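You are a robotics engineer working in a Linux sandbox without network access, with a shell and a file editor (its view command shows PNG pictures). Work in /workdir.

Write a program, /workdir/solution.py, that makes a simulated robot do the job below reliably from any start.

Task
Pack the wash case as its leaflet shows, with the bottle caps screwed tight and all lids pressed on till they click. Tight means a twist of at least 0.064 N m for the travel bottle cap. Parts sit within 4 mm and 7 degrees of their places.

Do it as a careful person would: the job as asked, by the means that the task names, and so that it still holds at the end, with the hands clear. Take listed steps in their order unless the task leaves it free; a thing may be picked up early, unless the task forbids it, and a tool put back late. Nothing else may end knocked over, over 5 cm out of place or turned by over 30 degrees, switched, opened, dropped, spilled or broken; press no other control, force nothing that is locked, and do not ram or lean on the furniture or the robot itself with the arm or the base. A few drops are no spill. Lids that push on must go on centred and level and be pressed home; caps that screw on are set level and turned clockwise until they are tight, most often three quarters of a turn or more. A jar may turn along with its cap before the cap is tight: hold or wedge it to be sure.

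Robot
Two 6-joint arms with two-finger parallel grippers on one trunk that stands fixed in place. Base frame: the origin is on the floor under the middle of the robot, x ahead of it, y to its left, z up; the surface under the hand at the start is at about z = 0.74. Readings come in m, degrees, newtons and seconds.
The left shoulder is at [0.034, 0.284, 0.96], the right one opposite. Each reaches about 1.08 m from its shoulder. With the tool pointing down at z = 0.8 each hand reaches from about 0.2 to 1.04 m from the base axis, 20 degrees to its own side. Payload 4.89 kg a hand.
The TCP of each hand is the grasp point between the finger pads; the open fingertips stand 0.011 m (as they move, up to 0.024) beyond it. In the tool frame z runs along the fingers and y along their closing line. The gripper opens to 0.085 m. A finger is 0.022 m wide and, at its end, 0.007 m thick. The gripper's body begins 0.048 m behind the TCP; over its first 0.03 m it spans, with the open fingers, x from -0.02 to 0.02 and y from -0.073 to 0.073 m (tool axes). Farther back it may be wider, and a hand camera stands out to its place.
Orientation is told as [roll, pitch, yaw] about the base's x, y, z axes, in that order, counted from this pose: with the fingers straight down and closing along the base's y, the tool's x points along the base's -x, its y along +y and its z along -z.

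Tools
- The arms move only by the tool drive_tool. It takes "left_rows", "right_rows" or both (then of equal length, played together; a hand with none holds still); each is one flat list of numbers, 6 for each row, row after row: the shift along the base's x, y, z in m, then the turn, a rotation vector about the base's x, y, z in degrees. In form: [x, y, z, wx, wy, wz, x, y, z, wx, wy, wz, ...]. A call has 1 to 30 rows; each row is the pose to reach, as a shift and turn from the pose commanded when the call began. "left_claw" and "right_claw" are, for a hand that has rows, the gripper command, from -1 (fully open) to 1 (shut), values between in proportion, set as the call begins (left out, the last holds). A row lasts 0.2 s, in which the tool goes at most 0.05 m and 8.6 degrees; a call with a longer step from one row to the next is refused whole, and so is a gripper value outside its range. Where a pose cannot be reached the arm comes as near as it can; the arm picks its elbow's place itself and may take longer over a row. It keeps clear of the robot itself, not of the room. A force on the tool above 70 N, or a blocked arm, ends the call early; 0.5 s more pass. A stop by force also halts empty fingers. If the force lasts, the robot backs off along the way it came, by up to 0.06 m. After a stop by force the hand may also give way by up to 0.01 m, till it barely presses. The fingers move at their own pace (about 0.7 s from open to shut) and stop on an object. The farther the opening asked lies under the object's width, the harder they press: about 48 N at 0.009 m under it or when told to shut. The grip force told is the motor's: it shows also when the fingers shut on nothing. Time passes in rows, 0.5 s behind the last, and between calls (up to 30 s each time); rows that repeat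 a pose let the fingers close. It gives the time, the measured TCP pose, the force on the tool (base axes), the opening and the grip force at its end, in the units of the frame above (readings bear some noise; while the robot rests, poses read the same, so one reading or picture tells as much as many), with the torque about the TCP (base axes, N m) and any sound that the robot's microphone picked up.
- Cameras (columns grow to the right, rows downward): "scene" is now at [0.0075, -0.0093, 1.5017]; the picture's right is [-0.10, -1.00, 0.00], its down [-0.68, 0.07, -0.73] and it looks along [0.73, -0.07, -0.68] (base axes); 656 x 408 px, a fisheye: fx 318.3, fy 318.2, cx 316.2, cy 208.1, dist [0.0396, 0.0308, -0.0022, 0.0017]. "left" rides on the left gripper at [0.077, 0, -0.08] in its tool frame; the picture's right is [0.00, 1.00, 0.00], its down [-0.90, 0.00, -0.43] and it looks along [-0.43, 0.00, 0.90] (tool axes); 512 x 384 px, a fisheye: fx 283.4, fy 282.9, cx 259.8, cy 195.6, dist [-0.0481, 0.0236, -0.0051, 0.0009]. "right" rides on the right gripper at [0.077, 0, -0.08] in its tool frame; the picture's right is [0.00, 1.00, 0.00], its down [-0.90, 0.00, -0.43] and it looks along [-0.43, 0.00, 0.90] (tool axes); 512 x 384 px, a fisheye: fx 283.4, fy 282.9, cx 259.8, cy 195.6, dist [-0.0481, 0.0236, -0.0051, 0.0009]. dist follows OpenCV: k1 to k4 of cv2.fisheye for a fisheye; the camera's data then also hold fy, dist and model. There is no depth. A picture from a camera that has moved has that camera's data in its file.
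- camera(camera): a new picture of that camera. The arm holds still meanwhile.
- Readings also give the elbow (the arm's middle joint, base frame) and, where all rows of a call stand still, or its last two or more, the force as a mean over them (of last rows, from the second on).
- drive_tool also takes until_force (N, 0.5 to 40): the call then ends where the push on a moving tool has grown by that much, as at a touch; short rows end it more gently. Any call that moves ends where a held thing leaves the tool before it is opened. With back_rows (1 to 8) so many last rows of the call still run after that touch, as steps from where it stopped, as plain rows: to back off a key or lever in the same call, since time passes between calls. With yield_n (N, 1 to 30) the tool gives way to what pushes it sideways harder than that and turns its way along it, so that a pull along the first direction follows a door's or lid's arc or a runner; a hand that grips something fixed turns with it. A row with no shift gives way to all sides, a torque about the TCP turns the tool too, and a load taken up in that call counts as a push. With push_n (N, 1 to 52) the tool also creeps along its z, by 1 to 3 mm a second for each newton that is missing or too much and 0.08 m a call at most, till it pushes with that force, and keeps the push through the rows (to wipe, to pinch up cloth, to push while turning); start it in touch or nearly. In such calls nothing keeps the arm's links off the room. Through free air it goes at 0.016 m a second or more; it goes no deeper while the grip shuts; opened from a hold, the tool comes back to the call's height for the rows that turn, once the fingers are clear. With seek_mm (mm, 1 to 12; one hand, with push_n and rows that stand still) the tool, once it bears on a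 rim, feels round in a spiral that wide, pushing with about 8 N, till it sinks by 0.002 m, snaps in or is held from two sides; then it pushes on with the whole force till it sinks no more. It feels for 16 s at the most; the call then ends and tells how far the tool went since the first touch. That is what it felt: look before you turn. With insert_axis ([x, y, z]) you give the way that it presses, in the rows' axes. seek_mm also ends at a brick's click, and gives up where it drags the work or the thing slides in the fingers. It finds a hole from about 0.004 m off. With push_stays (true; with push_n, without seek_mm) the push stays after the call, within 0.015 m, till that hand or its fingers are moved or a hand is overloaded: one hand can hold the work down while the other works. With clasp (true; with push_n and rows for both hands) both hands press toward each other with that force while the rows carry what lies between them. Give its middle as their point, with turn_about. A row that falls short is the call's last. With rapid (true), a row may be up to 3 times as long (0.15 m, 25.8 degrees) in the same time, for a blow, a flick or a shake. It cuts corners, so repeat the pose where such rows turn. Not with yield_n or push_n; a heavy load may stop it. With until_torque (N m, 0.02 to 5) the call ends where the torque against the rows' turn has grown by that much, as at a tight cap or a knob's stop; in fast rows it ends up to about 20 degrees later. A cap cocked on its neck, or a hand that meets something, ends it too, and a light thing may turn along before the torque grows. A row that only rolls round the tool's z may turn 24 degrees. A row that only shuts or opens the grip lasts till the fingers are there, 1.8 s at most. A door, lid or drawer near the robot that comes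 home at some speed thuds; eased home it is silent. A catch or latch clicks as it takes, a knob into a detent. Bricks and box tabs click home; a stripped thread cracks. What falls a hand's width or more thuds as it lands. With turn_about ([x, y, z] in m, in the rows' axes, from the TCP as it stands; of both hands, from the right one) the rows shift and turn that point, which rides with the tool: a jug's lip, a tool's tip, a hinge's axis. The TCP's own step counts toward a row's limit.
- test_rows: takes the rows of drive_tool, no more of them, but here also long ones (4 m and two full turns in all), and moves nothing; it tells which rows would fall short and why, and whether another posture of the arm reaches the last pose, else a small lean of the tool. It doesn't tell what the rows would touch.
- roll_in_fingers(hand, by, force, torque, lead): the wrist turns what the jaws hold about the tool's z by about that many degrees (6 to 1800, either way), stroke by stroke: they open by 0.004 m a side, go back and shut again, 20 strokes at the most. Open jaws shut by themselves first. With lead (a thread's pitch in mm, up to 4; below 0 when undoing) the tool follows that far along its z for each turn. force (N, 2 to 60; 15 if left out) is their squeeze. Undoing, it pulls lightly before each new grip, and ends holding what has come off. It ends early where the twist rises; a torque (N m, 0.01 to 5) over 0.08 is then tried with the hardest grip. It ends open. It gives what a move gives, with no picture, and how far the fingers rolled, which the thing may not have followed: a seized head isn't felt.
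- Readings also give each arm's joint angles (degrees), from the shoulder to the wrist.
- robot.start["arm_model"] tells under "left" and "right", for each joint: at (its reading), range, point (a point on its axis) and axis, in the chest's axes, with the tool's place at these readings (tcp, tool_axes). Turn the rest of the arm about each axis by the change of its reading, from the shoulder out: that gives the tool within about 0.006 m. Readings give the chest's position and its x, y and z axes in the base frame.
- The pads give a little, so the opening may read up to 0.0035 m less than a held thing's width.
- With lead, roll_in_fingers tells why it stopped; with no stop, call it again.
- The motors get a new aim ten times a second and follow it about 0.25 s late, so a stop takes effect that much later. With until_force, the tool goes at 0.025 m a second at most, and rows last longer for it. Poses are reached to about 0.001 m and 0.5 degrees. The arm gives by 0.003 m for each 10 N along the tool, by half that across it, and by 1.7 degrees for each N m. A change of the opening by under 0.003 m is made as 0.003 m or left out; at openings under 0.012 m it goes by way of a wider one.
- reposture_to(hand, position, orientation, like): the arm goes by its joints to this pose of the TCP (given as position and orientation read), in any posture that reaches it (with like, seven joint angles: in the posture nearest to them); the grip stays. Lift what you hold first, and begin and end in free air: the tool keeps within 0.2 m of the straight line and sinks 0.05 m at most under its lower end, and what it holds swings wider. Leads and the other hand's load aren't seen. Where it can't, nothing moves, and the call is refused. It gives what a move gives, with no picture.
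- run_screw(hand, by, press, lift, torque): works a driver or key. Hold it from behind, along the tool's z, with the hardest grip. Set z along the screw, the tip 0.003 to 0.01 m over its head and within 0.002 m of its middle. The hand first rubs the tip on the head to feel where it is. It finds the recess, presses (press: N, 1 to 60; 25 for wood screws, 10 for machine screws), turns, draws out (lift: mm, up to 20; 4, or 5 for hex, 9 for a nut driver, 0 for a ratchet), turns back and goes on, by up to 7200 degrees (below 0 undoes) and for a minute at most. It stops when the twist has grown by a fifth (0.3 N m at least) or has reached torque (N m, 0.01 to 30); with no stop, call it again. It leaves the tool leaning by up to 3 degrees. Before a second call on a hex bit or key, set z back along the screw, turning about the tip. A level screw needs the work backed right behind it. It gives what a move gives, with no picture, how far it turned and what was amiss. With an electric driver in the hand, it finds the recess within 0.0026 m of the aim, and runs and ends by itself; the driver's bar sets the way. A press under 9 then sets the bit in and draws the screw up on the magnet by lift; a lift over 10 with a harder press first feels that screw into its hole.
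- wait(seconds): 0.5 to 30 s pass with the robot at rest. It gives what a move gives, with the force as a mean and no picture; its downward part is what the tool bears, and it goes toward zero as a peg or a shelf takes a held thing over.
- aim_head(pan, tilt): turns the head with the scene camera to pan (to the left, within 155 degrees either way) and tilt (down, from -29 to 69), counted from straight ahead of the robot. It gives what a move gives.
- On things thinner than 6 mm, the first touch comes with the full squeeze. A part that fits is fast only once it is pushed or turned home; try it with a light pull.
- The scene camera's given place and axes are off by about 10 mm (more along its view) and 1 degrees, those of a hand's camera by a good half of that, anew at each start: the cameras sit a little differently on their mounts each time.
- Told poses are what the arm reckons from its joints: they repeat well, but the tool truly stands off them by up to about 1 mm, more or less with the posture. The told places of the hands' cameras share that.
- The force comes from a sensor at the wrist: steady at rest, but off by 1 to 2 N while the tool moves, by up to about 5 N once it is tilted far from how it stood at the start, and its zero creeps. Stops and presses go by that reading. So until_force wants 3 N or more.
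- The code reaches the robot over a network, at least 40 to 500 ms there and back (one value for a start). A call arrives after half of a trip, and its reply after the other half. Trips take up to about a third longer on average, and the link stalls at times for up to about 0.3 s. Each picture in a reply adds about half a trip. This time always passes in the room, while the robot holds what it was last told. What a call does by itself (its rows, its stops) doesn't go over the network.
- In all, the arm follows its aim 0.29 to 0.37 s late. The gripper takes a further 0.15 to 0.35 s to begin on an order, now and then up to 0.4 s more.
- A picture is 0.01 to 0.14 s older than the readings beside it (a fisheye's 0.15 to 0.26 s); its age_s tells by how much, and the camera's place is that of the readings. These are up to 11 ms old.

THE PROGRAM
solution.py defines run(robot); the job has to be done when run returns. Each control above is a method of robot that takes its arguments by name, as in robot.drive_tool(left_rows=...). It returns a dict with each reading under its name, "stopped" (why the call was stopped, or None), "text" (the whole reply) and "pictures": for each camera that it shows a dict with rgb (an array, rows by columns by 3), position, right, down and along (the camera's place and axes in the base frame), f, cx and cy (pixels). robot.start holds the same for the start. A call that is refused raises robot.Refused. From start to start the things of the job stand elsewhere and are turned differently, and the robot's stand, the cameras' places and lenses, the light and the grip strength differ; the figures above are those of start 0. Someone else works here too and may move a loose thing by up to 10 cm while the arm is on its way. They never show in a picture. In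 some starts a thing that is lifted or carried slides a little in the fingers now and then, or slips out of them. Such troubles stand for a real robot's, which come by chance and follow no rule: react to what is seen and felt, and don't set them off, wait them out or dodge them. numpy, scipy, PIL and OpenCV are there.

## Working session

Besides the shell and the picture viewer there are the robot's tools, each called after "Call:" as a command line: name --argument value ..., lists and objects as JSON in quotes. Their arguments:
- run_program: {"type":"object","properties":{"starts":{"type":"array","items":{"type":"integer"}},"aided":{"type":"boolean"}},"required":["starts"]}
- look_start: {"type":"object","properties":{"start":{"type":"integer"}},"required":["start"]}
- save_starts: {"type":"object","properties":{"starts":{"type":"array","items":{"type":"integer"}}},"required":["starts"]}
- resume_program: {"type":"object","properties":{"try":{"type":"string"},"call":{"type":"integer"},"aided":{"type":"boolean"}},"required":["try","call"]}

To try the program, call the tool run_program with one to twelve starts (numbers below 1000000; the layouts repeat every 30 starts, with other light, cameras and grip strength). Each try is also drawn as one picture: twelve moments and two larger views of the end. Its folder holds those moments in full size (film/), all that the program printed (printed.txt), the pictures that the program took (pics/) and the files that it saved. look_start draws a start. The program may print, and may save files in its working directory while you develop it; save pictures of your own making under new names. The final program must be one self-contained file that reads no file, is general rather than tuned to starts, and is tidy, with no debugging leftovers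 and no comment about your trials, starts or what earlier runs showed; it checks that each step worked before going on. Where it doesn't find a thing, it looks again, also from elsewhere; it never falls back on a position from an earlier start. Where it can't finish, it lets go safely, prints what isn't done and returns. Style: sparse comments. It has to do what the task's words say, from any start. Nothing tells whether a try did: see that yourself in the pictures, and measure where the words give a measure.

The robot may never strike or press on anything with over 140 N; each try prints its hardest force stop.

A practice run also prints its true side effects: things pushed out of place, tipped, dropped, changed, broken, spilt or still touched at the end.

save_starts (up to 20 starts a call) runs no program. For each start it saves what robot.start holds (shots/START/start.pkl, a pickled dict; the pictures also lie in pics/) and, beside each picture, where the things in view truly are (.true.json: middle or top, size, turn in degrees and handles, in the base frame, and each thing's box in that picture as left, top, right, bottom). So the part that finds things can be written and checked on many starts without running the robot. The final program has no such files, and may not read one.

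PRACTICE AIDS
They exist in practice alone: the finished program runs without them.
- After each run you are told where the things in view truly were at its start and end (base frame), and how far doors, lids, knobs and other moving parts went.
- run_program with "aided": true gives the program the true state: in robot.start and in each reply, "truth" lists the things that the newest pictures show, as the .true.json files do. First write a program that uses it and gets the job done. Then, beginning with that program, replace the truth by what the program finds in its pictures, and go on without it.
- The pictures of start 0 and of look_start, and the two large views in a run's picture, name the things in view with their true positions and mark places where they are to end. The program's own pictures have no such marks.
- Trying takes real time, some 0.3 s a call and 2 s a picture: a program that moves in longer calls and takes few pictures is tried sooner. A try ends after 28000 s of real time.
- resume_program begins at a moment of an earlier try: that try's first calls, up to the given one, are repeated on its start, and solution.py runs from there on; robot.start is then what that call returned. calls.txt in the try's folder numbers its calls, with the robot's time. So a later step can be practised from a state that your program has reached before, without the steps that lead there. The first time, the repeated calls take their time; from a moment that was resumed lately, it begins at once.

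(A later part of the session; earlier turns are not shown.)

```bash
cd /workdir/dev; cat src/10_base.py src/20_parts.py src/30_view.py
```

```text
"""Packs the wash case as its leaflet shows, guided by the hand cameras and by touch."""
from dataclasses import dataclass, field
from functools import lru_cache

import cv2
import numpy as np
from scipy.ndimage import gaussian_filter, gaussian_filter1d
from scipy.sparse import csgraph, csr_matrix
from scipy.spatial.transform import Rotation

MM = 0.001
TABLE = 0.74
UP = np.array([0.0, 0.0, 1.0])
FINGERS_DOWN = np.diag([-1.0, 1.0, -1.0, 1.0])


class Trouble(Exception):
    """A step did not work out."""


class Moved(Trouble):
    """Things no longer stand as they did when the step was planned."""


class NoWay(Trouble):
    """There is no clear way to a pose; the hand has not set off."""


# ---------------------------------------------------------------- poses

def frame(shift=(0, 0, 0), turn=(0, 0, 0)):
    """Pose from a shift in metres and a rotation vector in degrees."""
    pose = np.eye(4)
    pose[:3, :3] = cv2.Rodrigues(np.radians(np.asarray(turn, float)))[0]
    pose[:3, 3] = shift
    return pose


def upright(x=0.0, y=0.0, z=0.0, yaw=0.0):
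    return frame((x, y, z), (0, 0, yaw))


def tool_pose(position, yaw, pitch=0.0, roll=0.0):
    return upright(*position, yaw) @ frame(turn=(0, pitch, 0)) @ frame(turn=(roll, 0, 0)) @ FINGERS_DOWN


def tool_angles(pose):
    return Rotation.from_matrix((pose @ FINGERS_DOWN)[:3, :3]).as_euler("ZYX", degrees=True)


def shifted(pose, shift):
    change = np.zeros(np.shape(shift)[:-1] + (4, 4))
    change[..., :3, 3] = shift
    return pose + change


def lifted(pose, height):
    return shifted(pose, np.multiply.outer(height, UP))


def backed_off(tool, height):
    """A tool pose lifted without moving along its closing line."""
    closing = tool[..., :3, 1]
    way = UP - closing * closing[..., 2:]
    return shifted(tool, way * height / way[..., 2:])


def nudged(pose, shift, turn):
    """The pose shifted along, and turned in its place about, the base's axes."""
    return frame(pose[:3, 3] + shift, turn) @ shifted(pose, -pose[:3, 3])


def turn_between(a, b):
    return Rotation.from_matrix(b[:3, :3] @ a[:3, :3].T).as_rotvec(degrees=True)


def put(pose, points):
    return points @ np.swapaxes(pose[..., :3, :3], -1, -2) + pose[..., None, :3, 3]


def lowest(pose, points):
    return put(pose, points)[..., 2].min(-1)


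def highest(pose, points):
    return put(pose, points)[..., 2].max(-1)


def yaw_of(pose):
    return np.degrees(np.arctan2(pose[1, 0], pose[0, 0]))


def lean_of(pose):
    return np.degrees(np.arccos(np.clip(pose[2, 2], -1, 1)))


def wrap(angle):
    return (angle + 180) % 360 - 180


def norm(v):
    return np.linalg.norm(v, axis=-1)


def unit(v):
    return v / np.maximum(norm(v), 1e-12)[..., None]


def dot(a, b):
    return (a * b).sum(-1)


inverse = np.linalg.inv
# ---------------------------------------------------------------- the things, in millimetres

CIRCLE = np.array([(np.cos(angle), np.sin(angle)) for angle in (np.arange(40) + 0.5) * np.pi / 20])


class Solid:
    """A rounded box or cylinder; each level is a height and how far the side is set in there."""

    def __init__(self, half_x, half_y, radius, levels, x=0.0, y=0.0):
        corners = np.sign(CIRCLE) * (half_x - radius, half_y - radius) + (x, y)
        self.points = MM * np.vstack([np.c_[corners + (radius - inset) * CIRCLE, np.full(40, z)]
                                      for z, inset in levels])
        low, high = levels[0][0], levels[-1][0]
        self.middle = MM * np.array([x, y, (low + high) / 2])
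        self.core = MM * np.array([half_x - radius, half_y - radius])
        self.radius, self.half_height = MM * radius, MM * (high - low) / 2

    def distance(self, points):
        offset = np.abs(points - self.middle)
        x, y = offset[..., 0] - self.core[0], offset[..., 1] - self.core[1]
        side = np.hypot(np.maximum(x, 0), np.maximum(y, 0)) + np.minimum(np.maximum(x, y), 0) - self.radius
        top = offset[..., 2] - self.half_height
        return np.hypot(np.maximum(side, 0), np.maximum(top, 0)) + np.minimum(np.maximum(side, top), 0)

    def skin(self):
        """Points all over the surface, on the faces as well as at the corners."""
        axes = [np.linspace(-half, half, int(half / 0.01) + 2) for half in (*self.core + self.radius, self.half_height)]
        grid = self.middle + np.stack(np.meshgrid(*axes), -1).reshape(-1, 3)
        return np.vstack([self.points[::2], grid[np.abs(self.distance(grid)) < MM]])

    def ring(self, inset, z):
        half = self.core + self.radius
        round_it = CIRCLE / np.abs(CIRCLE).max(1, keepdims=True) if self.core.any() else CIRCLE
        return np.c_[round_it * (half - inset * MM), np.full(len(CIRCLE), z * MM)]


def cylinder(radius, levels, x=0.0, y=0.0):
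    return Solid(radius, radius, radius, levels, x, y)


@dataclass
class Hold:
    """A way to grip a part: its width there, the height of the fingertips, the way across it."""
    width: float
    tips: float
    yaw: float = 0.0
    aside: float = 0.0
    cost: float = 0.0


@dataclass
class Kind:
    colour: str
    seen: list
    holds: list = field(default_factory=list)
    squeeze: float = 8.0
    headroom: float = 12.0
    oblong: bool = False
    unseen: list = field(default_factory=list)
    holes: list = field(default_factory=list)
    # Two rings (inset, height) with a bright rim or band between them that tells one end from the other.
    mark: tuple = ()

    def __post_init__(self):
        self.solids = self.seen + self.unseen
        self.points = np.vstack([solid.points for solid in self.solids])
        self.skin = np.vstack([solid.skin() for solid in self.solids])
        self.height = self.points[:, 2].max()
        self.radius = norm(self.points[:, :2]).max()

    def distance(self, points):
        return np.min([solid.distance(points) for solid in self.solids], axis=0)


def bottle(colour):
    return Kind(colour, [cylinder(18, [(0, 1), (1, 0), (64, 0), (70, 5)]), cylinder(10.5, [(70, 0), (83, 0)])],
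                [Hold(36, 42), Hold(36, 20, cost=3), Hold(21, 72.5, cost=4)])


def pot(colour):
    return Kind(colour, [cylinder(21, [(0, 1), (1, 0), (20.5, 0)]), cylinder(17.3, [(20, 0), (27.8, 0)])],
                [Hold(42, 11.5)], squeeze=3.5, mark=((0.5, 27.8), (7, 27.8)))


TUBE = Kind("teal", [cylinder(12.6, [(0, 2), (2, 0), (94, 0), (96.8, 1.2), (98, 4)])],
            [Hold(25.5, 56), Hold(25.5, 68, cost=2), Hold(25.5, 36, cost=3), Hold(25.5, 10, cost=6)],
            headroom=22, mark=((0, 56), (0, 65)))
CAP = Kind("white", [cylinder(15, [(0, 0), (19.5, 0), (20.5, 1)])], [Hold(30, 6)], mark=((0.5, 0), (7, 0)))
POT_LID = Kind("white", [cylinder(21, [(0, 0), (15.6, 0), (16.3, 0.7)])], [Hold(42, 3.5)], mark=((0.5, 0), (7, 0)))
DISH = Kind("red", [Solid(40, 28, 5, [(0, 1.4), (1.4, 0), (10, 0)]), Solid(36.8, 24.8, 2, [(10, 0), (18.5, 0)])],
            [Hold(73.5, 11.5, 90, aside, abs(aside) / 30) for aside in (0, -18, 18)] + [Hold(80, 3, 90, cost=3)],
            oblong=True, mark=((0.5, 18.5), (7, 18.5)))
SOAP = Kind("soap", [Solid(31, 19, 7.5, [(0, 7), (2, 2), (7, 0), (17, 0), (22, 2), (24, 7)])],
            [Hold(62, 11, 90), Hold(38, 11, cost=0.5)], squeeze=4.5, oblong=True)
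DISH_LID = Kind("red", [Solid(39.9, 27.9, 5, [(0, 0.5), (0.5, 0), (17.6, 0), (20.4, 1.2), (21.6, 4)])],
                [Hold(80, 10, 90, aside, cost) for aside, cost in ((0, 0), (-19, 0.6), (19, 0.6), (-22, 5), (22, 5))],
                oblong=True, mark=((0.5, 0), (7, 0)))
CASE_LID = Kind("navy", [Solid(39.1, 6.4, 1, [(105.3, 0), (114, 0)])]
                + [Solid(4.5, 6.4, 1, [(90, 0), (106, 0)], x) for x in (-34.6, 34.6)],
                [Hold(13.5, 94)], squeeze=14, headroom=22, oblong=True,
                unseen=[Solid(109, 71.5, 8, [(0, 0), (90, 0)])])
CASE = Kind("tray", [Solid(105.2, 67.8, 6, [(25, 0), (34, 0)])], oblong=True,
            unseen=[Solid(109, 71.5, 8, [(0, 0), (25, 0)])],
            holes=[(-74.2, 32.3, 18.7), (-22.1, 32.3, 18.7), (30.1, 32.3, 18.7), (79.4, 32.3, 13.7)])


@dataclass
class Seat:
    """Where a part's foot belongs on its host; how much higher it stands on the rim, and when just set in."""
    x: float
    y: float
    z: float
    rim: float
    loose: float = 0.0
    fasten: str = ""


# The leaflet's steps in their order: name, kind, host, seat.
PACKING = [
    ("shampoo bottle", bottle("pink"), "wash case", Seat(-74.2, 32.3, 8, 26)),
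    ("shower gel bottle", bottle("green"), "wash case", Seat(-22.1, 32.3, 8, 26)),
    ("conditioner bottle", bottle("yellow"), "wash case", Seat(30.1, 32.3, 8, 26)),
    *[(f"{name} bottle's cap", CAP, f"{name} bottle", Seat(0, 0, 70, 13, 5, "screw"))
      for name in ("shampoo", "shower gel", "conditioner")],
    ("toothbrush tube", TUBE, "wash case", Seat(79.4, 32.3, 5, 29)),
    ("day cream pot", pot("orange"), "wash case", Seat(-74.2, -31.1, 25, 9)),
    ("night cream pot", pot("purple"), "wash case", Seat(-19.1, -31.1, 25, 9)),
    *[(f"{name} cream pot's lid", POT_LID, f"{name} cream pot", Seat(0, 0, 22, 6, 1, "press"))
      for name in ("day", "night")],
    ("soap dish", DISH, "wash case", Seat(54.1, -31.1, 26, 8)),
    ("soap", SOAP, "soap dish", Seat(0, 0, 5, 14, 3.5)),
    ("soap dish lid", DISH_LID, "soap dish", Seat(0, 0, 12, 7, 1, "press")),
    ("wash case lid", CASE_LID, "wash case", Seat(0, 0, 24, 10, 1, "press")),
]
# ---------------------------------------------------------------- pictures

# Log red/green and log blue/green against the table's wood: a span, its tolerance, the least brightness.
COLOURS = {
    "wood": ((0.03, -0.05), (-0.02, 0.04), 0.03, -1.0),
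    "pink": ((0.12, 0.35), (0.65, 0.57), 0.06, -1.5),
    "green": ((-0.42, 0.10), (-0.95, -0.10), 0.065, -1.8),
    "yellow": ((-0.10, -0.27), (0.02, -1.30), 0.07, -1.5),
    "orange": ((0.20, -0.20), (0.50, -0.85), 0.08, -1.8),
    "peach": ((0.11, -0.02), (0.26, -0.10), 0.035, -0.4),
    "purple": ((-0.04, 0.55), (0.22, 1.15), 0.07, -1.8),
    "teal": ((-0.55, 0.27), (-1.20, 0.30), 0.065, -1.8),
    "red": ((0.32, 0.23), (1.10, 0.24), 0.07, -1.5),
    "soap": ((-0.13, 0.115), (-0.165, 0.16), 0.02, -0.8),
    "white": ((-0.16, 0.235), (-0.205, 0.285), 0.02, -0.6),
    "tray": ((-0.245, 0.33), (-0.285, 0.37), 0.02, -0.9),
    "navy": ((-0.33, 0.48), (-0.47, 0.66), 0.05, -2.2),
}

# What glare or shade can make of a colour, and how far that counts.
ALIKE = {"white": {"soap": 0.6}, "tray": {"white": 0.6}, "red": {"pink": 0.8}, "orange": {"peach": 0.9, "red": 0.6}}


def label_colours(rgb):
    logs = np.log(cv2.GaussianBlur(rgb, (0, 0), 0.8) + 8)
    tone = np.dstack([logs[..., 0] - logs[..., 1], logs[..., 2] - logs[..., 1], logs.max(-1)])
    sample = tone[::3, ::3].reshape(-1, 3)
    sample = sample[sample[:, 2] > 3.7]
    wood = np.array([0.205, -0.30, 4.7])
    for spread in (0.2, 0.12, 0.08):
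        near = norm(sample[:, :2] - wood[:2]) < spread
        if near.sum() > 100:
            wood = np.median(sample[near], axis=0)
    a, b, light = cv2.split((tone - wood).astype(np.float32))
    best = np.full(a.shape, 3.0, np.float32)
    labels = np.full(a.shape, -1, np.int8)
    for index, ((a0, b0), (a1, b1), tolerance, darkest) in enumerate(COLOURS.values()):
        da, db = a1 - a0, b1 - b0
        along = np.clip(((a - a0) * da + (b - b0) * db) / (da * da + db * db), 0, 1)
        miss = np.hypot(a - a0 - along * da, b - b0 - along * db) / tolerance
        better = (miss < best) & (light > darkest)
        best[better], labels[better] = miss[better], index
    return labels, light


def told_pose(picture):
    u, _, v = np.linalg.svd(np.c_[picture["right"], picture["down"], picture["along"]])
    pose = frame(picture["position"])
    pose[:3, :3] = u @ v
    return pose


class View:
    """A picture with its lens and place; a hand's picture also knows where the fingers were."""

    def __init__(self, picture, hand=None):
        self.rgb = np.asarray(picture["rgb"], np.float32)
        self.labels, self.light = label_colours(self.rgb)
        self.told = told_pose(picture)
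        self.focus = np.array([picture["f"], picture["fy"]])
        self.centre = np.array([picture["cx"], picture["cy"]])
        self.lens = np.r_[np.asarray(picture["dist"], float)[::-1], 1.0]
        self.hand = hand
        if hand:
            self.tool, self.opening = hand.pose, hand.opening

    @property
    def pose(self):
        return self.tool @ self.hand.mount if self.hand else self.told

    def project(self, points):
        pose = self.pose
        local = (points - pose[:3, 3]) @ pose[:3, :3]
        off_axis = np.hypot(local[..., 0], local[..., 1]) + 1e-12
        angle = np.minimum(np.arctan2(off_axis, local[..., 2]), 1.7)
        bent = angle * np.polyval(self.lens, angle * angle)
        return self.centre + self.focus * local[..., :2] * (bent / off_axis)[..., None]

    def rays(self, pixels):
        offset = (pixels - self.centre) / self.focus
        angle = norm(offset)
        for _ in range(6):
            angle = norm(offset) / np.polyval(self.lens, angle * angle)
        return np.c_[unit(offset) * np.sin(angle)[:, None], np.cos(angle)] @ self.pose[:3, :3].T

    def edges(self):
        """The direction of the edges as a doubled angle, of length near 1 on the crest of a clear one."""
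        logs = np.log(cv2.GaussianBlur(self.rgb, (0, 0), 1.2) + 8)
        doubled = ((cv2.Sobel(logs, -1, 1, 0) + 1j * cv2.Sobel(logs, -1, 0, 1)) ** 2).sum(-1)
        doubled /= cv2.dilate(np.abs(doubled), np.ones((5, 5))) + 0.2
        return np.dstack([doubled.real, doubled.imag]).astype(np.float32)

    def remoteness(self, point):
        """The distance to a point, counted longer towards the picture's edge; infinite outside it."""
        half = np.array(self.labels.shape[::-1]) / 2
        offset = self.project(point) - half
        inside = (np.abs(offset) < half).all()
        return norm(self.pose[:3, 3] - point) * (1 + (norm(offset) / 260) ** 2) if inside else np.inf

    def where(self, colour):
        weights = {colour: 1.0, **ALIKE.get(colour, {})}
        return np.array([weights.get(name, 0) for name in COLOURS] + [0], np.float32)[self.labels]

    def cover(self, clouds, grow=0):
        """Mask of the pixels that convex point clouds cover."""
        mask = np.zeros(self.labels.shape, np.uint8)
        for cloud in clouds:
            hull = cv2.convexHull(self.project(cloud).astype(np.float32))
            cv2.fillConvexPoly(mask, np.round(hull * 8).astype(np.int32), 1, shift=3)
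        return widened(mask, grow)


def widened(image, cells):
    return cv2.dilate(image, cv2.getStructuringElement(cv2.MORPH_ELLIPSE, (2 * cells + 1,) * 2))


def sample(image, pixels, outside=0.0, smooth=cv2.INTER_LINEAR):
    return cv2.remap(image, pixels.astype(np.float32), None, smooth, borderValue=outside)
```

```bash
cd /workdir/dev; cat src/35_fit.py src/40_arm.py
```

```text
# ---------------------------------------------------------------- fitting shapes to pictures

def outline(view, kind, pose, count=90):
    """Points along a thing's silhouette, with its direction there, in the base frame."""
    to_camera = inverse(view.pose) @ pose
    hulls = []
    for solid in kind.seen:
        local = put(to_camera, solid.points)
        if local[:, 2].min() < 0.01:
            return np.zeros((0, 3)), np.zeros((0, 3))
        flat = local[:, :2] / local[:, 2:]
        order = cv2.convexHull(flat.astype(np.float32), returnPoints=False).ravel()
        order = np.r_[order, order[0]]
        hulls.append((solid.points[order], flat[order]))
    spacing = sum(norm(np.diff(flat, axis=0)).sum() for _, flat in hulls) / (3 * count)
    points, directions = [], []
    for ring, seen in hulls:
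        run = np.r_[0, np.cumsum(norm(np.diff(seen, axis=0)))]
        marks = np.arange(spacing / 2, run[-1], spacing)
        here = np.stack([np.interp(marks, run, axis) for axis in ring.T], -1)
        along = unit(np.diff(ring, axis=0)[np.searchsorted(run, marks) - 1])
        local = put(to_camera, here)
        keep = np.ones(len(here), bool)
        for other, flat in hulls:
            if other is not ring:
                sides = unit(np.diff(flat, axis=0))
                offset = (local[:, :2] / local[:, 2:])[:, None] - flat[:-1]
                keep &= (sides[:, 0] * offset[..., 1] - sides[:, 1] * offset[..., 0]).min(1) < -0.002
        points.append(here[keep])
        directions.append(along[keep])
    chosen = np.linspace(0, sum(map(len, points)), count, endpoint=False).astype(int)
    points, directions = [np.vstack(points)[chosen]], [np.vstack(directions)[chosen]]
    for x, y, radius in kind.holes:
        points.append(np.c_[MM * ((x, y) + radius * CIRCLE), np.full(len(CIRCLE), kind.height)])
        directions.append(np.c_[CIRCLE[:, ::-1] * (-1, 1), np.zeros(len(CIRCLE))])
    return put(pose, np.vstack(points)), np.vstack(directions) @ pose[:3, :3].T


def trace(view, own, hidden, points, directions, reach, lenient=False):
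    """Looks across an outline for the edge of the colour `own`; if lenient, any clear edge will do instead.

    Gives the visible points, their normals in the picture, and the pixels of the edge (NaN if none).
    """
    pixels = view.project(points)
    height, width = hidden.shape
    column, row = np.clip(np.round(pixels).astype(int), 0, (width - 1, height - 1)).T
    shown = (hidden[row, column] == 0) & (np.abs(pixels - (width / 2, height / 2)) < (width / 2 - 5, height / 2 - 5)).all(1)
    points, pixels = points[shown], pixels[shown]
    if not len(points):
        return points, pixels, pixels
    along = unit(view.project(points + 1e-4 * directions[shown]) - pixels)
    normals = along[:, ::-1] * (1, -1)
    steps = np.arange(-reach - 4, reach + 4.1, 0.5)
    line = pixels[:, None] + normals[:, None] * steps[:, None]
    colour = sum(sample(view.rgb, line + aside * along[:, None], smooth=cv2.INTER_CUBIC) for aside in (-1.3, 0, 1.3))
    colour = (colour + np.roll(colour, 1, 1) + np.roll(colour, -1, 1)) / 9
    own = cv2.blur(sample(own, line), (4, 1))
    change = np.roll(colour, -1, 1) - np.roll(colour, 1, 1)
    # Shading changes brightness, the edge changes hue too: brightness counts less.
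    brighter = dot(change, unit(np.roll(colour, 4, 1) + 1))
    strength = np.sqrt(np.maximum(dot(change, change) - 0.92 * brighter ** 2, 0))
    before, after = np.roll(strength, 1, 1), np.roll(strength, -1, 1)
    contrast = np.roll(own, 5, 1) - 0.8 * np.roll(own, -5, 1)
    usable = (contrast > 0.3) & (strength > 1.2)
    if lenient:
        usable |= (contrast > -0.2) & (strength > max(2.5, 3.5 * np.percentile(strength, 30)))
    usable &= (strength >= before) & (strength > after) & (np.abs(steps) <= reach) & (sample(hidden, line, 1) == 0)
    score = usable * np.maximum(contrast, 0.25) * np.sqrt(strength) * np.exp(-0.5 * (steps / reach) ** 2)
    best = np.arange(len(points)), score.argmax(1)
    bend = np.minimum(before[best] + after[best] - 2 * strength[best], -1e-6)
    offset = steps[best[1]] + 0.25 * (before[best] - after[best]) / bend
    return points, normals, pixels + normals * np.where(usable[best], offset, np.nan)[:, None]


@dataclass
class Fit:
    pose: np.ndarray
    shown: int
    matched: int

    @property
    def share(self):
        return self.matched / (self.shown + 5)

    @property
    def sure(self):
        return self.matched >= 28 and self.share >= 0.52

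    @property
    def absent(self):
        return self.shown >= 45 and self.share < 0.25


def fit(kind, pose, views, masks, give, about=None, floor=0.0, reach=12.0, lenient=False, calibrate=False):
    """Moves `pose` till the outline lies on the edges in all views.

    `give` is how far it is expected to move along (mm) and round (degrees) the axes of `about`.
    With `calibrate`, the mount of the views' camera is corrected as well.
    """
    about = pose if about is None else about
    relative = inverse(about) @ pose
    scale = np.r_[give, np.array([8, 8, 8, 1, 1, 1]) * calibrate] * np.tile(np.repeat([MM, np.pi / 180], 3), 2)
    owns = [view.where(kind.colour) for view in views]
    state = np.zeros(12)
    hand = views[0].hand
    mount = hand.mount if calibrate else None
    for span in np.maximum(reach * 0.6 ** np.arange(np.ceil(np.log(reach / 2) / np.log(1 / 0.6)) + 2), 2):
        rows, misses, shown = [], [], 0
        for view, own, hidden in zip(views, owns, masks):
            points, directions = outline(view, kind, pose, 160 if kind is CASE else 90)
            above = points[:, 2] > floor
            points, normals, edges = trace(view, own, hidden, points[above], directions[above], span, lenient)
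            shown += len(points)
            found = np.isfinite(edges[:, 0])
            points, normals, edges = points[found], normals[found], edges[found]
            pixels = view.project(points)
            slope = dot(view.project(points + 1e-5 * np.eye(3)[:, None]) - pixels, normals).T / 1e-5
            pivot, camera = (pose @ inverse(relative))[:3, 3], view.pose
            rows.append(np.c_[slope @ about[:3, :3], np.cross(points - pivot, slope) @ about[:3, :3],
                              -slope @ camera[:3, :3], -np.cross(points - camera[:3, 3], slope) @ camera[:3, :3]])
            misses.append(dot(edges - pixels, normals))
        rows, misses = np.vstack(rows) * scale, np.concatenate(misses)
        step = np.zeros(12)
        for tolerance in (1.0, 0.5, 0.25, 0.25):
            weighted = rows.T / (1 + ((misses - rows @ step) / (span * tolerance)) ** 2)
            step = np.linalg.solve(weighted @ rows + np.eye(12), weighted @ misses - state)
        state += step
        change = state * scale
        pose = about @ frame(change[:3], np.degrees(change[3:6])) @ relative
        if calibrate:
            hand.mount = mount @ frame(change[6:9], np.degrees(change[9:]))
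    return Fit(pose, shown, int((np.abs(misses - rows @ step) < 1.1).sum()))


class Imprint:
    """The edges that a part shows when just gripped, from which to tell how it has slid between the pads."""

    def __init__(self, part, view, hidden):
        edges = view.edges()
        own = view.cover([put(part.pose, solid.points) for solid in part.kind.seen], 2) > hidden
        rows, columns = np.argwhere(own & (norm(edges) > 0.55)).T
        chosen = slice(None, None, len(rows) // 500 + 1)
        self.edges = edges[rows[chosen], columns[chosen]]
        rays = view.rays(np.c_[columns, rows][chosen])
        points = view.pose[:3, 3] + rays[:, None] * np.arange(0.05, 0.25, MM / 2)[:, None]
        gaps = np.min([solid.distance(put(inverse(part.pose), points)) for solid in part.kind.seen], axis=0)
        points = points[np.arange(len(points)), np.maximum(gaps, 0).argmin(1)]
        self.points = put(inverse(part.pose), points)
        self.range = int(max(np.ptp(put(inverse(view.tool), points)[:, 0]) * 0.8 / MM, 24))
        pads = part.pose @ upright(0, part.hold.aside * MM, (part.hold.tips + 8) * MM)
        pads = upright(*pads[:3, 3], tool_angles(view.tool)[0])
        self.pads_in_tool, self.part_in_pads = inverse(view.tool) @ pads, inverse(pads) @ part.pose

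    def slid(self, slides):
        """The part's poses in the tool frame after slides: across and up (mm), and round the closing line."""
        poses = np.tile(np.eye(4), (len(slides), 1, 1))
        poses[:, :3, :3] = Rotation.from_euler("y", slides[:, 2:], degrees=True).as_matrix()
        poses[:, (0, 2), 3] = slides[:, :2] * MM
        return self.pads_in_tool @ poses @ self.part_in_pads

    def follow(self, view, local):
        """The part's pose in the tool frame if one matches clearly better than `local`, else None."""
        if len(self.points) < 30:
            return None
        edges = view.edges()

        def match(poses):
            return dot(sample(edges, view.project(put(view.tool @ poses, self.points))), self.edges).mean(1)

        present = match(local[None])[0]
        if present > 0.72 * dot(self.edges, self.edges).mean():
            return None
        best = np.array([0, -9, 0])
        for steps, size in (((self.range, 13, 8), 1.0), ((3, 3, 3), 0.3)):
            grid = np.stack(np.meshgrid(*[np.arange(-n, n + 1) for n in steps]), -1).reshape(-1, 3)
            slides = best + grid * size * (0.75, 1.0, 1.5)
            scores = np.concatenate([match(self.slid(some)) for some in np.array_split(slides, 20)])
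            scores -= 0.05 * np.log1p(norm(slides / (6, 12, 9)))
            best = slides[scores.argmax()]
        return self.slid(best[None])[0] if present < 0.72 * scores.max() else None
# ---------------------------------------------------------------- the arm and the gripper

def tip_reach(opening):
    """How far the fingertips stand beyond the TCP."""
    return np.sqrt(0.0575 ** 2 - (opening / 2 - 0.0055) ** 2) - 0.033


def link(sections, spacing):
    """Surface points of a bar through sections (half width in x, y from, y to, z), all in mm."""
    sections = np.array(sections, float)
    points = []
    for start, end in zip(sections, sections[1:]):
        for half, inner, outer, z in np.linspace(start, end, int(np.abs(end - start).max() / spacing) + 2):
            points += [(x, y, z) for x in np.linspace(-half, half, int(2 * half / spacing) + 2) for y in (inner, outer)]
    return MM * np.array(points)


@lru_cache(maxsize=None)
def gripper(opening):
    """The gripper's convex pieces as point clouds in the tool frame."""
    pad, tip = opening / 2 / MM, tip_reach(opening) / MM
    elbow = 73 - 0.0021 * (85 - 2 * pad) ** 2
    finger = [link([(11, pad, pad + 7.5, tip), (11, pad, pad + 7.5, tip - 38)], 7),
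              link([(7.5, pad + 7, pad + 13, tip - 6), (7.5, pad + 7, pad + 13, tip - 40)], 8),
              link([(18, pad + 2, pad + 14, tip - 38), (16, pad + 1, pad + 31, tip - 45),
                    (15, pad + 18, pad + 33, tip - 54)], 9),
              link([(15, pad + 18, pad + 33, tip - 54), (15, elbow - 18, elbow, tip - 92)], 15),
              link([(20, pad + 1, pad + 15, tip - 44), (20, 6, 21, -75)], 20)]
    palm = link([(16, -18, 18, -48), (20, -42, 42, -78)], 16)
    return finger + [piece * (1, -1, 1) for piece in finger] + [palm]


# The hand's body, its camera and the block opposite, as spheres in the tool frame.
HAND_SPHERES = MM * np.array([(0, 0, -125, 46), (0, 0, -165, 44), (0, 0, -205, 44), (78, 0, -96, 21),
                              (52, 0, -110, 12), (-42, 0, -92, 21), (-42, 0, -108, 21)])
ARM_RADIUS = 0.062


def grasp(hold, turn, tilt):
    """The tool's pose in the frame of a part that it grips, tilted about the closing line."""
    slant = np.radians(min(abs(tilt), 90))
    height = hold.tips + 10 * np.cos(slant) + 11 * np.sin(slant)
    return (upright(0, hold.aside * MM, height * MM) @ tool_pose((0, 0, 0), hold.yaw + turn, tilt)
            @ frame((0, 0, 10 * MM - tip_reach(hold.width * MM))))


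@lru_cache(maxsize=None)
def pad(opening):
    """Points all over the face of one finger, in the tool frame."""
    x, back = np.meshgrid(np.linspace(-11, 11, 15) * MM, np.linspace(0, 36, 25) * MM)
    return np.c_[x.ravel(), np.full(x.size, opening / 2), tip_reach(opening) - back.ravel()]


@dataclass
class Posture:
    """What the arm does for each of some tool poses; the excess tells how far that is beyond its limits."""
    excess: np.ndarray
    bend: np.ndarray
    wrist: np.ndarray
    yaw: np.ndarray
    joints: np.ndarray


def posture(side, poses):
    axis, across = poses[..., :3, 2], poses[..., :3, 0]
    base = np.array([0.06, 0.42 * side, 0.96])
    outer = poses[..., :3, 3] - 0.2422 * axis
    span = outer - base
    heading = (np.arctan2(span[..., 1], span[..., 0])
               + side * np.arcsin(np.minimum(0.134 / norm(span[..., :2]), 1)))
    ahead = np.stack([np.cos(heading), np.sin(heading), 0 * heading], -1)
    normal = np.cross(UP, ahead)
    middle_axis = unit(np.cross(axis, normal))
    inner = outer - 0.1 * middle_axis
    out, up = dot(inner - base, ahead), inner[..., 2] - base[2]
    bend = np.arccos(np.clip((out ** 2 + up ** 2 - 0.425 ** 2 - 0.392 ** 2) / (2 * 0.425 * 0.392), -1, 1))
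    shoulder = np.arctan2(out, up) - np.arctan2(0.392 * np.sin(bend), 0.425 + 0.392 * np.cos(bend))
    elbow = base + 0.425 * (np.sin(shoulder)[..., None] * ahead + np.cos(shoulder)[..., None] * UP)
    forearm_end = inner + 0.134 * side * normal
    wrist = np.degrees(np.arctan2(dot(np.cross(middle_axis, across), axis), -dot(middle_axis, across)))
    yaw = np.degrees(np.arctan2(-across[..., 1], -across[..., 0]))
    yaw = wrist + np.degrees(heading) + wrap(yaw - wrist - np.degrees(heading))
    bend = np.degrees(bend)
    excess = np.max([14 - bend, bend - 135, np.abs(wrist) - 168, 150 * (np.abs(dot(axis, normal)) - 0.92)], axis=0)
    joints = np.stack([outer, inner, forearm_end, (2 * forearm_end + elbow) / 3, elbow], -2)
    return Posture(excess, bend, wrist, yaw, joints)


def spheres(side, poses, opening, load=None, every=1):
    """Middles, for each tool pose, and radii of spheres that stand for the arm, the hand and what it holds."""
    points = np.vstack(gripper(opening) + ([] if load is None else [load]))[::every]
    joints = posture(side, poses).joints
    radii = np.r_[np.zeros(len(points)), HAND_SPHERES[:, 3], np.full(joints.shape[-2], ARM_RADIUS)]
    return np.concatenate([put(poses, np.vstack([points, HAND_SPHERES[:, :3]])), joints], -2), radii
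```

```bash
cd /workdir/dev; cat src/45_world.py
```

```text
# ---------------------------------------------------------------- the table and what stands on it

TABLE_SIZE = np.array([0.60, 1.05])


def plan_grid(pose, size, cell, z):
    """Points of a level grid round `pose`; rows run along its x."""
    x, y = np.meshgrid(*(np.arange(-(n // 2), n // 2 + 1) * cell for n in np.round(np.divide(size, cell))),
                       indexing="ij")
    return put(pose, np.stack([x, y, np.full(x.shape, z - pose[2, 3])], -1))


def find_table(views, guess=None):
    """Pose of the table top: the rectangle of its size that holds the most wood."""
    marks = [np.where(view.labels == 0, 1, -0.05 * (view.light > -0.6)).astype(np.float32) for view in views]
    stages = [(0.01, 2.0, 30, 0.6)] * (guess is None) + [(0.004, 0.5, 5, 0.05), (0.002, 0.15, 3, 0.008)]
    pose = upright(0.7, 0, TABLE) if guess is None else guess
    for cell, step, steps, slack in stages:
        size = np.round(TABLE_SIZE / cell / 2).astype(int) * 2 + 1
        extent = TABLE_SIZE + 2 * slack + (0.9 if slack > 0.1 else 0.06)
        grid = plan_grid(pose, extent, cell, TABLE)
        wood = sum(sample(mark, view.project(grid)) for view, mark in zip(views, marks))
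        middle = (np.array(wood.shape[::-1]) - 1) / 2
        best = -np.inf
        for yaw in np.arange(-steps, steps + 1) * step:
            turned = cv2.warpAffine(wood, cv2.getRotationMatrix2D(middle, -yaw, 1), wood.shape[::-1])
            held = cv2.blur(turned, tuple(size[::-1]), borderType=cv2.BORDER_CONSTANT)
            _, most, _, at = cv2.minMaxLoc(held)
            if most > best:
                best, found = most, pose @ upright(yaw=yaw) @ upright(*((at - middle)[::-1] * cell))
        pose = found
    return pose if best > 0.2 else None


def find_leaflet(views, table):
    """Pose of the middle of the leaflet's lower edge: the foremost place of its size that hides the wood."""
    best, woods = -np.inf, [view.where("wood") for view in views]
    for yaw in np.arange(-15, 16, 1.5):
        pose = table @ upright(0.19, 0, 0, yaw)
        grid = plan_grid(pose, (0.36, 0.64), 0.002, TABLE)
        wood = np.max([sample(wood, view.project(grid)) for view, wood in zip(views, woods)], axis=0)
        score = -cv2.blur(wood, (215, 95)) - 0.0005 * np.arange(len(grid))[:, None]
        score = score[47:-47, 107:-107]
        if score.max() > best:
            at = np.unravel_index(score.argmax(), score.shape)
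            best, found = score.max(), upright(*grid[47:, 107:][at], yaw_of(pose)) @ upright(-0.094)
    return found


# The walls in the table's frame, and the leaflet on its stand in its own.
BACK_WALL, LEFT_WALL, LEFT_WALL_END = 0.325, 0.548, -0.64
LEAFLET_SLOPE, LEAFLET_HEIGHT, LEAFLET_HALF_WIDTH, LEAFLET_DEPTH = 0.52, 0.27, 0.21, 0.195
LEAFLET = np.array([(x, y, z) for z in np.linspace(0, LEAFLET_HEIGHT, 6) for x in (LEAFLET_SLOPE * z, LEAFLET_DEPTH)
                    for y in np.linspace(-LEAFLET_HALF_WIDTH, LEAFLET_HALF_WIDTH, 8)])

# How far a pose is expected to be off: along (mm) and round (degrees) two level axes and the upright one.
NEARLY = np.array([6, 6, 0, 0, 0, 8])
ROUGHLY = np.array([15, 15, 0, 0, 0, 8])
GRIPPED = np.array([1, 1, 0, 0, 0, 0.4])
SEATED = np.array([0.7, 0.7, 0, 0, 0, 0.7])
SETTLED = np.array([2, 2, 1, 0, 0, 3])
FREELY = np.array([15, 15, 15, 25, 25, 25])
FIXED = np.zeros(6)

ATTITUDES = [upright(yaw=heading) @ frame(turn=(0, lean, 0))
             for lean, count in zip(range(0, 181, 30), (1, 6, 10, 12, 10, 6, 1))
             for heading in np.arange(count) * 360 / count]


class Thing:
    """A part on the table, in the case or in a hand; its pose is None while it is not known."""

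    def __init__(self, name, kind, host=None, seat=None):
        self.name, self.kind, self.host, self.seat = name, kind, host, seat
        self.parent = self.local = self.last_seen = self.last_yaw = self.hold = self.rest = self.imprint = None
        self.seen_from = np.inf
        self.sought = self.fallen = self.doubted = self.done = False

    @property
    def pose(self):
        if self.parent is None:
            return self.local
        return None if self.parent.pose is None else self.parent.pose @ self.local

    def set(self, pose, parent=None):
        self.parent = parent
        self.local = inverse(parent.pose) @ pose if parent else pose

    def lose(self):
        """Forgets where it is; lost from a hand or from the case, it may have landed any way round."""
        if self.pose is not None:
            self.last_seen, self.last_yaw = self.middle, yaw_of(self.pose)
        self.fallen |= self.parent is not None
        self.set(None)
        self.seen_from, self.sought = np.inf, False

    @property
    def middle(self):
        return put(self.pose, self.kind.seen[0].middle[None])[0]

    @property
    def home(self):
        return self.host.pose @ frame(MM * np.array([self.seat.x, self.seat.y, self.seat.z]))

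    @property
    def set_in(self):
        """Its pose when it has been put in its place but is not fastened yet."""
        return lifted(self.home, bool(self.seat.fasten) * self.seat.loose * MM)

    def stands_on(self, other):
        return isinstance(self.parent, Thing) and (self.parent is other or self.parent.stands_on(other))

    @property
    def floor(self):
        """The height under which the tray hides it."""
        return TABLE + CASE.height + 0.5 * MM if isinstance(self.parent, Thing) else 0.0

    def clouds(self):
        return [np.maximum(put(self.pose, solid.points), (-9, -9, self.floor)) for solid in self.kind.solids]


class World:
    def __init__(self, things):
        self.things, self.case = things, things[0]
        self.table = self.leaflet = None

    def known(self):
        return [thing for thing in self.things if thing.pose is not None]

    def missing(self):
        return [thing for thing in self.things if thing.local is None]

    def standing(self):
        return [thing for thing in self.known() if not isinstance(thing.parent, Hand)]

    def skyline(self):
        tops = [highest(thing.pose, thing.kind.points) for thing in self.standing()]
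        return max(tops + [TABLE + CASE_LID.height]) + 0.014

    def relief(self, margin):
        """A function that gives, for points, the height of whatever stands within a margin of them."""
        cell, corner = 3 * MM, np.array([0.0, -0.9])
        heights = np.full((600, 600), TABLE, np.float32)
        clouds = [cloud for thing in self.standing() for cloud in thing.clouds()]
        for cloud in sorted(clouds, key=lambda cloud: cloud[:, 2].max()):
            hull = cv2.convexHull(np.round((cloud[:, :2] - corner) / cell).astype(np.int32))
            cv2.fillConvexPoly(heights, hull, cloud[:, 2].max())
        heights = widened(heights, round(margin / cell))
        return lambda points: sample(heights, (points[..., :2] - corner) / cell, TABLE, cv2.INTER_NEAREST)

    def edge_gap(self, points):
        return (TABLE_SIZE / 2 - np.abs(put(inverse(self.table), points)[..., :2])).min(-1)

    def room_gap(self, points):
        x, y, _ = np.moveaxis(put(inverse(self.table), points), -1, 0)
        walls = np.minimum(np.maximum(LEFT_WALL - y, LEFT_WALL_END - x), BACK_WALL - x)
        x, y, z = np.moveaxis(put(inverse(self.leaflet), points), -1, 0)
        face = (LEAFLET_SLOPE * z - x) / np.hypot(1, LEAFLET_SLOPE)
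        side, front = np.abs(y) - LEAFLET_HALF_WIDTH, np.maximum(face, z - LEAFLET_HEIGHT)
        stand = np.hypot(np.maximum(side, 0), np.maximum(front, 0)) + np.minimum(np.maximum(side, front), 0)
        return np.minimum(walls, stand)

    def room_cost(self, hand, poses, points, radii, margin):
        """For each tool pose, a cost that grows as the arm nears the room or its limits, and how far it is past them."""
        arm = posture(hand.side, poses)
        gap = (self.room_gap(points) - radii).min(-1)
        cost = (np.maximum(0.03 - gap, 0) / 0.012) ** 2 + (np.maximum(0.01 - gap, 0) / 0.003) ** 2
        cost += (np.maximum(28 - arm.bend, 0) / 14) ** 2 + (np.maximum(np.abs(arm.wrist) - 140, 0) / 25) ** 2
        return cost, np.maximum(arm.excess, (margin - gap) / MM)

    def crowding(self, hand, poses, opening, load=None, ignore=None, margin=MM):
        """The room's cost with one for nearing the things; infinite where the arm would touch them or the table."""
        index = np.flatnonzero(posture(hand.side, poses).excess < 0)
        points, radii = spheres(hand.side, poses[index], opening, load)
        total, excess = self.room_cost(hand, poses[index], points, radii, margin + 3 * MM)
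        radii[radii == ARM_RADIUS] += 0.012
        bottoms = points[..., 2] - radii
        total[(excess > 0) | (bottoms.min(1) < TABLE + 1.5 * MM)] = np.inf
        for thing in self.standing():
            if thing is not ignore:
                middle = put(thing.pose, UP[None] * thing.kind.height / 2)[0]
                reach = np.hypot(thing.kind.radius, thing.kind.height / 2) + 0.01
                rows, columns = np.nonzero((bottoms < middle[2] + reach) & np.isfinite(total)[:, None])
                near = norm(points[rows, columns] - middle) < reach + radii[columns]
                rows, columns = rows[near], columns[near]
                gaps = thing.kind.distance(put(inverse(thing.pose), points[rows, columns])) - radii[columns]
                gap = np.ones(len(index))
                np.minimum.at(gap, rows, gaps)
                total += np.where(gap > margin, (np.maximum(7 * MM - gap, 0) / (4 * MM)) ** 2, np.inf)
        cost = np.full(len(poses), np.inf)
        cost[index] = total
        return cost

    @staticmethod
    def fingers(view):
        pieces = [put(view.tool, piece) for piece in gripper(view.opening)] if view.hand else []
        return view.cover(pieces, 3 if view.hand and view.hand.calibrated else 14)

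    def hidden(self, view, thing):
        """Mask of where the picture cannot show the thing's outline."""
        points = np.vstack(thing.clouds()[:len(thing.kind.seen)])[::7]
        rays = np.linspace(points, view.pose[:3, 3], 48)[1:]
        clouds = []
        for other in self.known():
            if other is not thing:
                in_front = not thing.stands_on(other) and other.kind.distance(put(inverse(other.pose), rays)).min() < 4 * MM
                if in_front or other.stands_on(thing) or other.kind.colour == thing.kind.colour:
                    clouds += other.clouds()
        return view.cover(clouds, 2) | self.fingers(view)

    def measure(self, thing, views, give, guess=None, **options):
        """Fits the thing to the views that show it best; its known pose stays as it is."""
        options.setdefault("lenient", guess is None)
        known = thing.local
        if guess is not None:
            thing.set(guess, thing.parent)
        pose, middle = thing.pose, thing.middle
        views = [view for view in sorted(views, key=lambda view: view.remoteness(middle))[:4]
                 if view.remoteness(middle) < 1.2]
        masks = [self.hidden(view, thing) for view in views]
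        thing.local = known
        if not views:
            return Fit(pose, 0, 0)
        give = give * np.array([1, 1, 1, 1, 1, thing.kind.oblong or thing.fallen])
        return fit(thing.kind, pose, views, masks, give, upright(*middle, yaw_of(pose)), thing.floor, **options)

    def colour_votes(self, colour, view, grids, behind=None):
        """For the points of some grids: whether the view shows the colour there, and whether it shows them at all."""
        clouds = [put(self.leaflet, LEAFLET)]
        clouds += [cloud for thing in self.known() if thing is not behind for cloud in thing.clouds()]
        free = 1 - (view.cover(clouds, 1) | self.fingers(view)).astype(np.float32)
        both = np.dstack([view.where(colour) * free, free])
        return np.moveaxis([sample(both, view.project(grid)) for grid in grids], -1, 0)

    def candidates(self, kind, views, count):
        """Upright poses on the table at which the kind's colour fills its shape, and little round it."""
        cell = 4 * MM if kind is CASE else 2.5 * MM
        shape = kind.seen[0]
        grids = [plan_grid(self.table, TABLE_SIZE, cell, TABLE + shape.middle[2] + shape.half_height * level)
                 for level in ((0.9,) if kind.oblong else (-0.9, 0.9))]
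        own, shown = sum(self.colour_votes(kind.colour, view, grids) for view in views)
        grid, filled = grids[-1], np.mean(own / (shown + 0.25), axis=0)
        size = 2 * (norm(shape.core) + shape.radius)
        best, yaws = np.zeros(filled.shape), np.zeros(filled.shape)
        for yaw in range(0, 180, 6) if kind.oblong else (0,):
            depth = shape.distance(plan_grid(upright(yaw=-yaw), (size + 0.03,) * 2, cell, shape.middle[2]))
            inner, outer = depth < 0, (depth > 5 * MM) & (depth < 14 * MM)
            patch = inner / inner.sum() - 0.5 * outer / outer.sum()
            score = cv2.filter2D(filled, -1, patch, borderType=cv2.BORDER_CONSTANT)
            yaws[score > best] = yaw
            best = np.maximum(best, score)
        best *= self.edge_gap(grid) > 0.4 * shape.radius
        found = []
        while len(found) < count and best.max() > 0.2:
            at = np.unravel_index(best.argmax(), best.shape)
            found.append(upright(*grid[at][:2], TABLE, yaw_of(self.table) + yaws[at]))
            best[norm(grid - grid[at]) < max(0.6 * size, 0.025)] = 0
        return found

    def search(self, views):
        """Looks for the missing things in the views, the large and plain ones first."""
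        things = [thing for thing in self.missing() if not thing.fallen]
        for thing in sorted(things, key=lambda thing: (thing.kind.colour == "white", -thing.kind.radius)):
            guesses = self.candidates(thing.kind, views, 5 if thing.kind.colour == "white" else 3)
            if thing.kind is CASE:
                guesses += [guess @ upright(yaw=180) for guess in guesses]
                guesses = [guess for guess in guesses
                           if thing.last_yaw is None or abs(wrap(yaw_of(guess) - thing.last_yaw)) < 90]
            fits = [self.measure(thing, views, ROUGHLY, guess, reach=14 if thing.kind is CASE else 8)
                    for guess in guesses]
            fits = [found for found in fits if found.sure and self.plausible(thing, found.pose, views)]
            if fits:
                thing.set(max(fits, key=lambda found: found.share).pose)
                thing.seen_from = min(view.remoteness(thing.middle) for view in views)

    def plausible(self, thing, pose, views):
        """Whether the place is free, and whether a red part is hollow just if it should be."""
        middle = put(pose, thing.kind.seen[0].middle[None])
        if any(other.kind.distance(put(inverse(other.pose), middle))[0] < 3 * MM for other in self.standing()):
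            return False
        return thing.kind.colour != "red" or (hollowness(pose, views) > 0.12) == (thing.kind is DISH)

    def observe(self, view, wanted=()):
        """Checks the loose things that the view shows, and looks for those that are missing."""
        for thing in [thing for thing in self.known() if thing.parent is None]:
            remoteness = view.remoteness(thing.middle)
            if remoteness < 0.55:
                found = self.measure(thing, [view], NEARLY, reach=8)
                moved = norm(found.pose[:3, 3] - thing.pose[:3, 3]) > 4 * MM
                if found.sure and (moved or thing in wanted or remoteness < thing.seen_from):
                    thing.set(found.pose)
                    thing.seen_from = remoteness
                elif found.absent:
                    thing.lose()
        self.search([view])

    def sightings(self, kind, views):
        """A few points, over the table or over things, round which the views agree on the kind's colour."""
        cell, size = 6 * MM, max(kind.height, 2 * kind.radius)
        grids = np.array([plan_grid(self.table, TABLE_SIZE, cell, TABLE + z) for z in np.arange(cell / 2, 0.22, cell)])
        score = np.zeros(grids.shape[:3])
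        for view in views:
            own, shown = self.colour_votes(kind.colour, view, grids, behind=self.case)
            eye = view.pose[:3, 3]
            backdrop = eye + (grids - eye) * (eye[2] - TABLE) / np.maximum(eye[2] - grids[..., 2:], MM)
            score += (1.5 * own - 0.5 * shown) * (self.edge_gap(backdrop) > 0 if kind.colour == "white" else 1)
        score = gaussian_filter(score / max(len(views), 2), 0.8)
        score[grids[..., 2] > self.relief(0.012)(grids[0]) + size] = 0
        found = []
        while len(found) < 3 and score.max() > 0.25:
            near = norm(grids - grids[np.unravel_index(score.argmax(), score.shape)]) < size
            found.append(grids[near & (score > 0.7 * score.max())].mean(0))
            score[near] = 0
        return found

    def landed_home(self, part, views):
        """Tells whether a fallen part lies in its own place."""
        if part.host.pose is None:
            return False
        part.set(part.set_in, part.host)
        found = self.measure(part, views, SETTLED, reach=6, lenient=False)
        part.fallen = not (found.sure and norm(found.pose[:3, 3] - part.pose[:3, 3]) < 4.5 * MM
                           and abs(found.pose[2, 3] - part.pose[2, 3]) < 2 * MM)
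        if part.fallen:
            part.set(None)
        return not part.fallen

    def recognise(self, part, views, point):
        """Fits a fallen part, any way round, to what the views show near a point; tells whether it is there."""
        kind, case = part.kind, self.case
        point = next((found for found in self.sightings(kind, views) if norm(found - point) < 0.06), point)
        in_case = case.pose is not None and CASE.distance(put(inverse(case.pose), point[None]) * (1, 1, 0) + 0.01 * UP) < 0
        support = case if in_case else None
        fits = []
        for attitude in ATTITUDES:
            for yaw in (0, 45, 90, 135) if kind.oblong else (0,):
                part.set(frame(point) @ attitude @ upright(yaw=yaw) @ frame(-kind.seen[0].middle), support)
                fits.append(self.measure(part, views, FREELY, reach=14, lenient=False))
        best = max(fits, key=lambda found: found.matched / (found.shown + 30))
        part.set(best.pose, support)
        masks = [self.hidden(view, part) for view in views]
        part.set(right_way_round(kind, best.pose, views, masks), support)
        found = self.measure(part, views, FREELY, reach=5)
        if lean_of(found.pose) < 30:
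            level = upright(*part.middle, yaw_of(found.pose)) @ frame(-kind.seen[0].middle)
            level = self.measure(part, views, 3 * SETTLED, level, reach=8, lenient=True)
            found = level if level.matched > 0.9 * found.matched else found
        if not found.sure or lowest(found.pose, kind.points) < TABLE - 5 * MM:
            part.set(None)
        elif lean_of(found.pose) < 8 and found.pose[2, 3] < TABLE + 4 * MM:
            part.set(upright(*found.pose[:2, 3], TABLE, yaw_of(found.pose)))
            part.fallen = False
        else:
            part.set(found.pose, support)
        return part.pose is not None


def right_way_round(kind, pose, views, masks):
    """The pose or its turn end over end, whichever has the kind's mark where the views show it."""
    def contrast(pose):
        first, second = (put(pose, kind.seen[-1].ring(*ring)) for ring in kind.mark)
        normals = unit(np.cross(np.roll(first, -1, 0) - np.roll(first, 1, 0), second - first))
        normals *= np.sign(dot(normals, first - put(pose, kind.seen[0].middle[None])))[:, None]
        falls = []
        for view, hidden in zip(views, masks):
            pixels = view.project(np.linspace(first, second, 14))
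            shown = (dot(normals, unit(view.pose[:3, 3] - first)) > 0.3) & ~sample(hidden, pixels, 1).any(0)
            light = sample(view.light, pixels)
            falls += list((np.maximum.accumulate(light) - light).max(0)[shown])
        return np.median(falls) if len(falls) > 10 else 0.12

    both = [pose, pose @ frame(kind.height * UP, (180, 0, 0))]
    return max(both, key=contrast) if kind.mark else min(both, key=lean_of) if kind is SOAP else pose


def hollowness(pose, views):
    """How sharply the brightness changes across the top of a red part: little on the lid, much in the dish."""
    grid = plan_grid(pose, (0.068, 0.044), 2 * MM, pose[2, 3] + 0.02)
    for view in sorted(views, key=lambda view: view.remoteness(pose[:3, 3])):
        pixels = view.project(grid)
        red = cv2.erode(sample(view.where("red"), pixels), np.ones((3, 3))) > 0.7
        if red.mean() > 0.35:
            return np.percentile(np.hypot(*np.gradient(sample(view.light, pixels)))[red], 90)
    return 0.0
```

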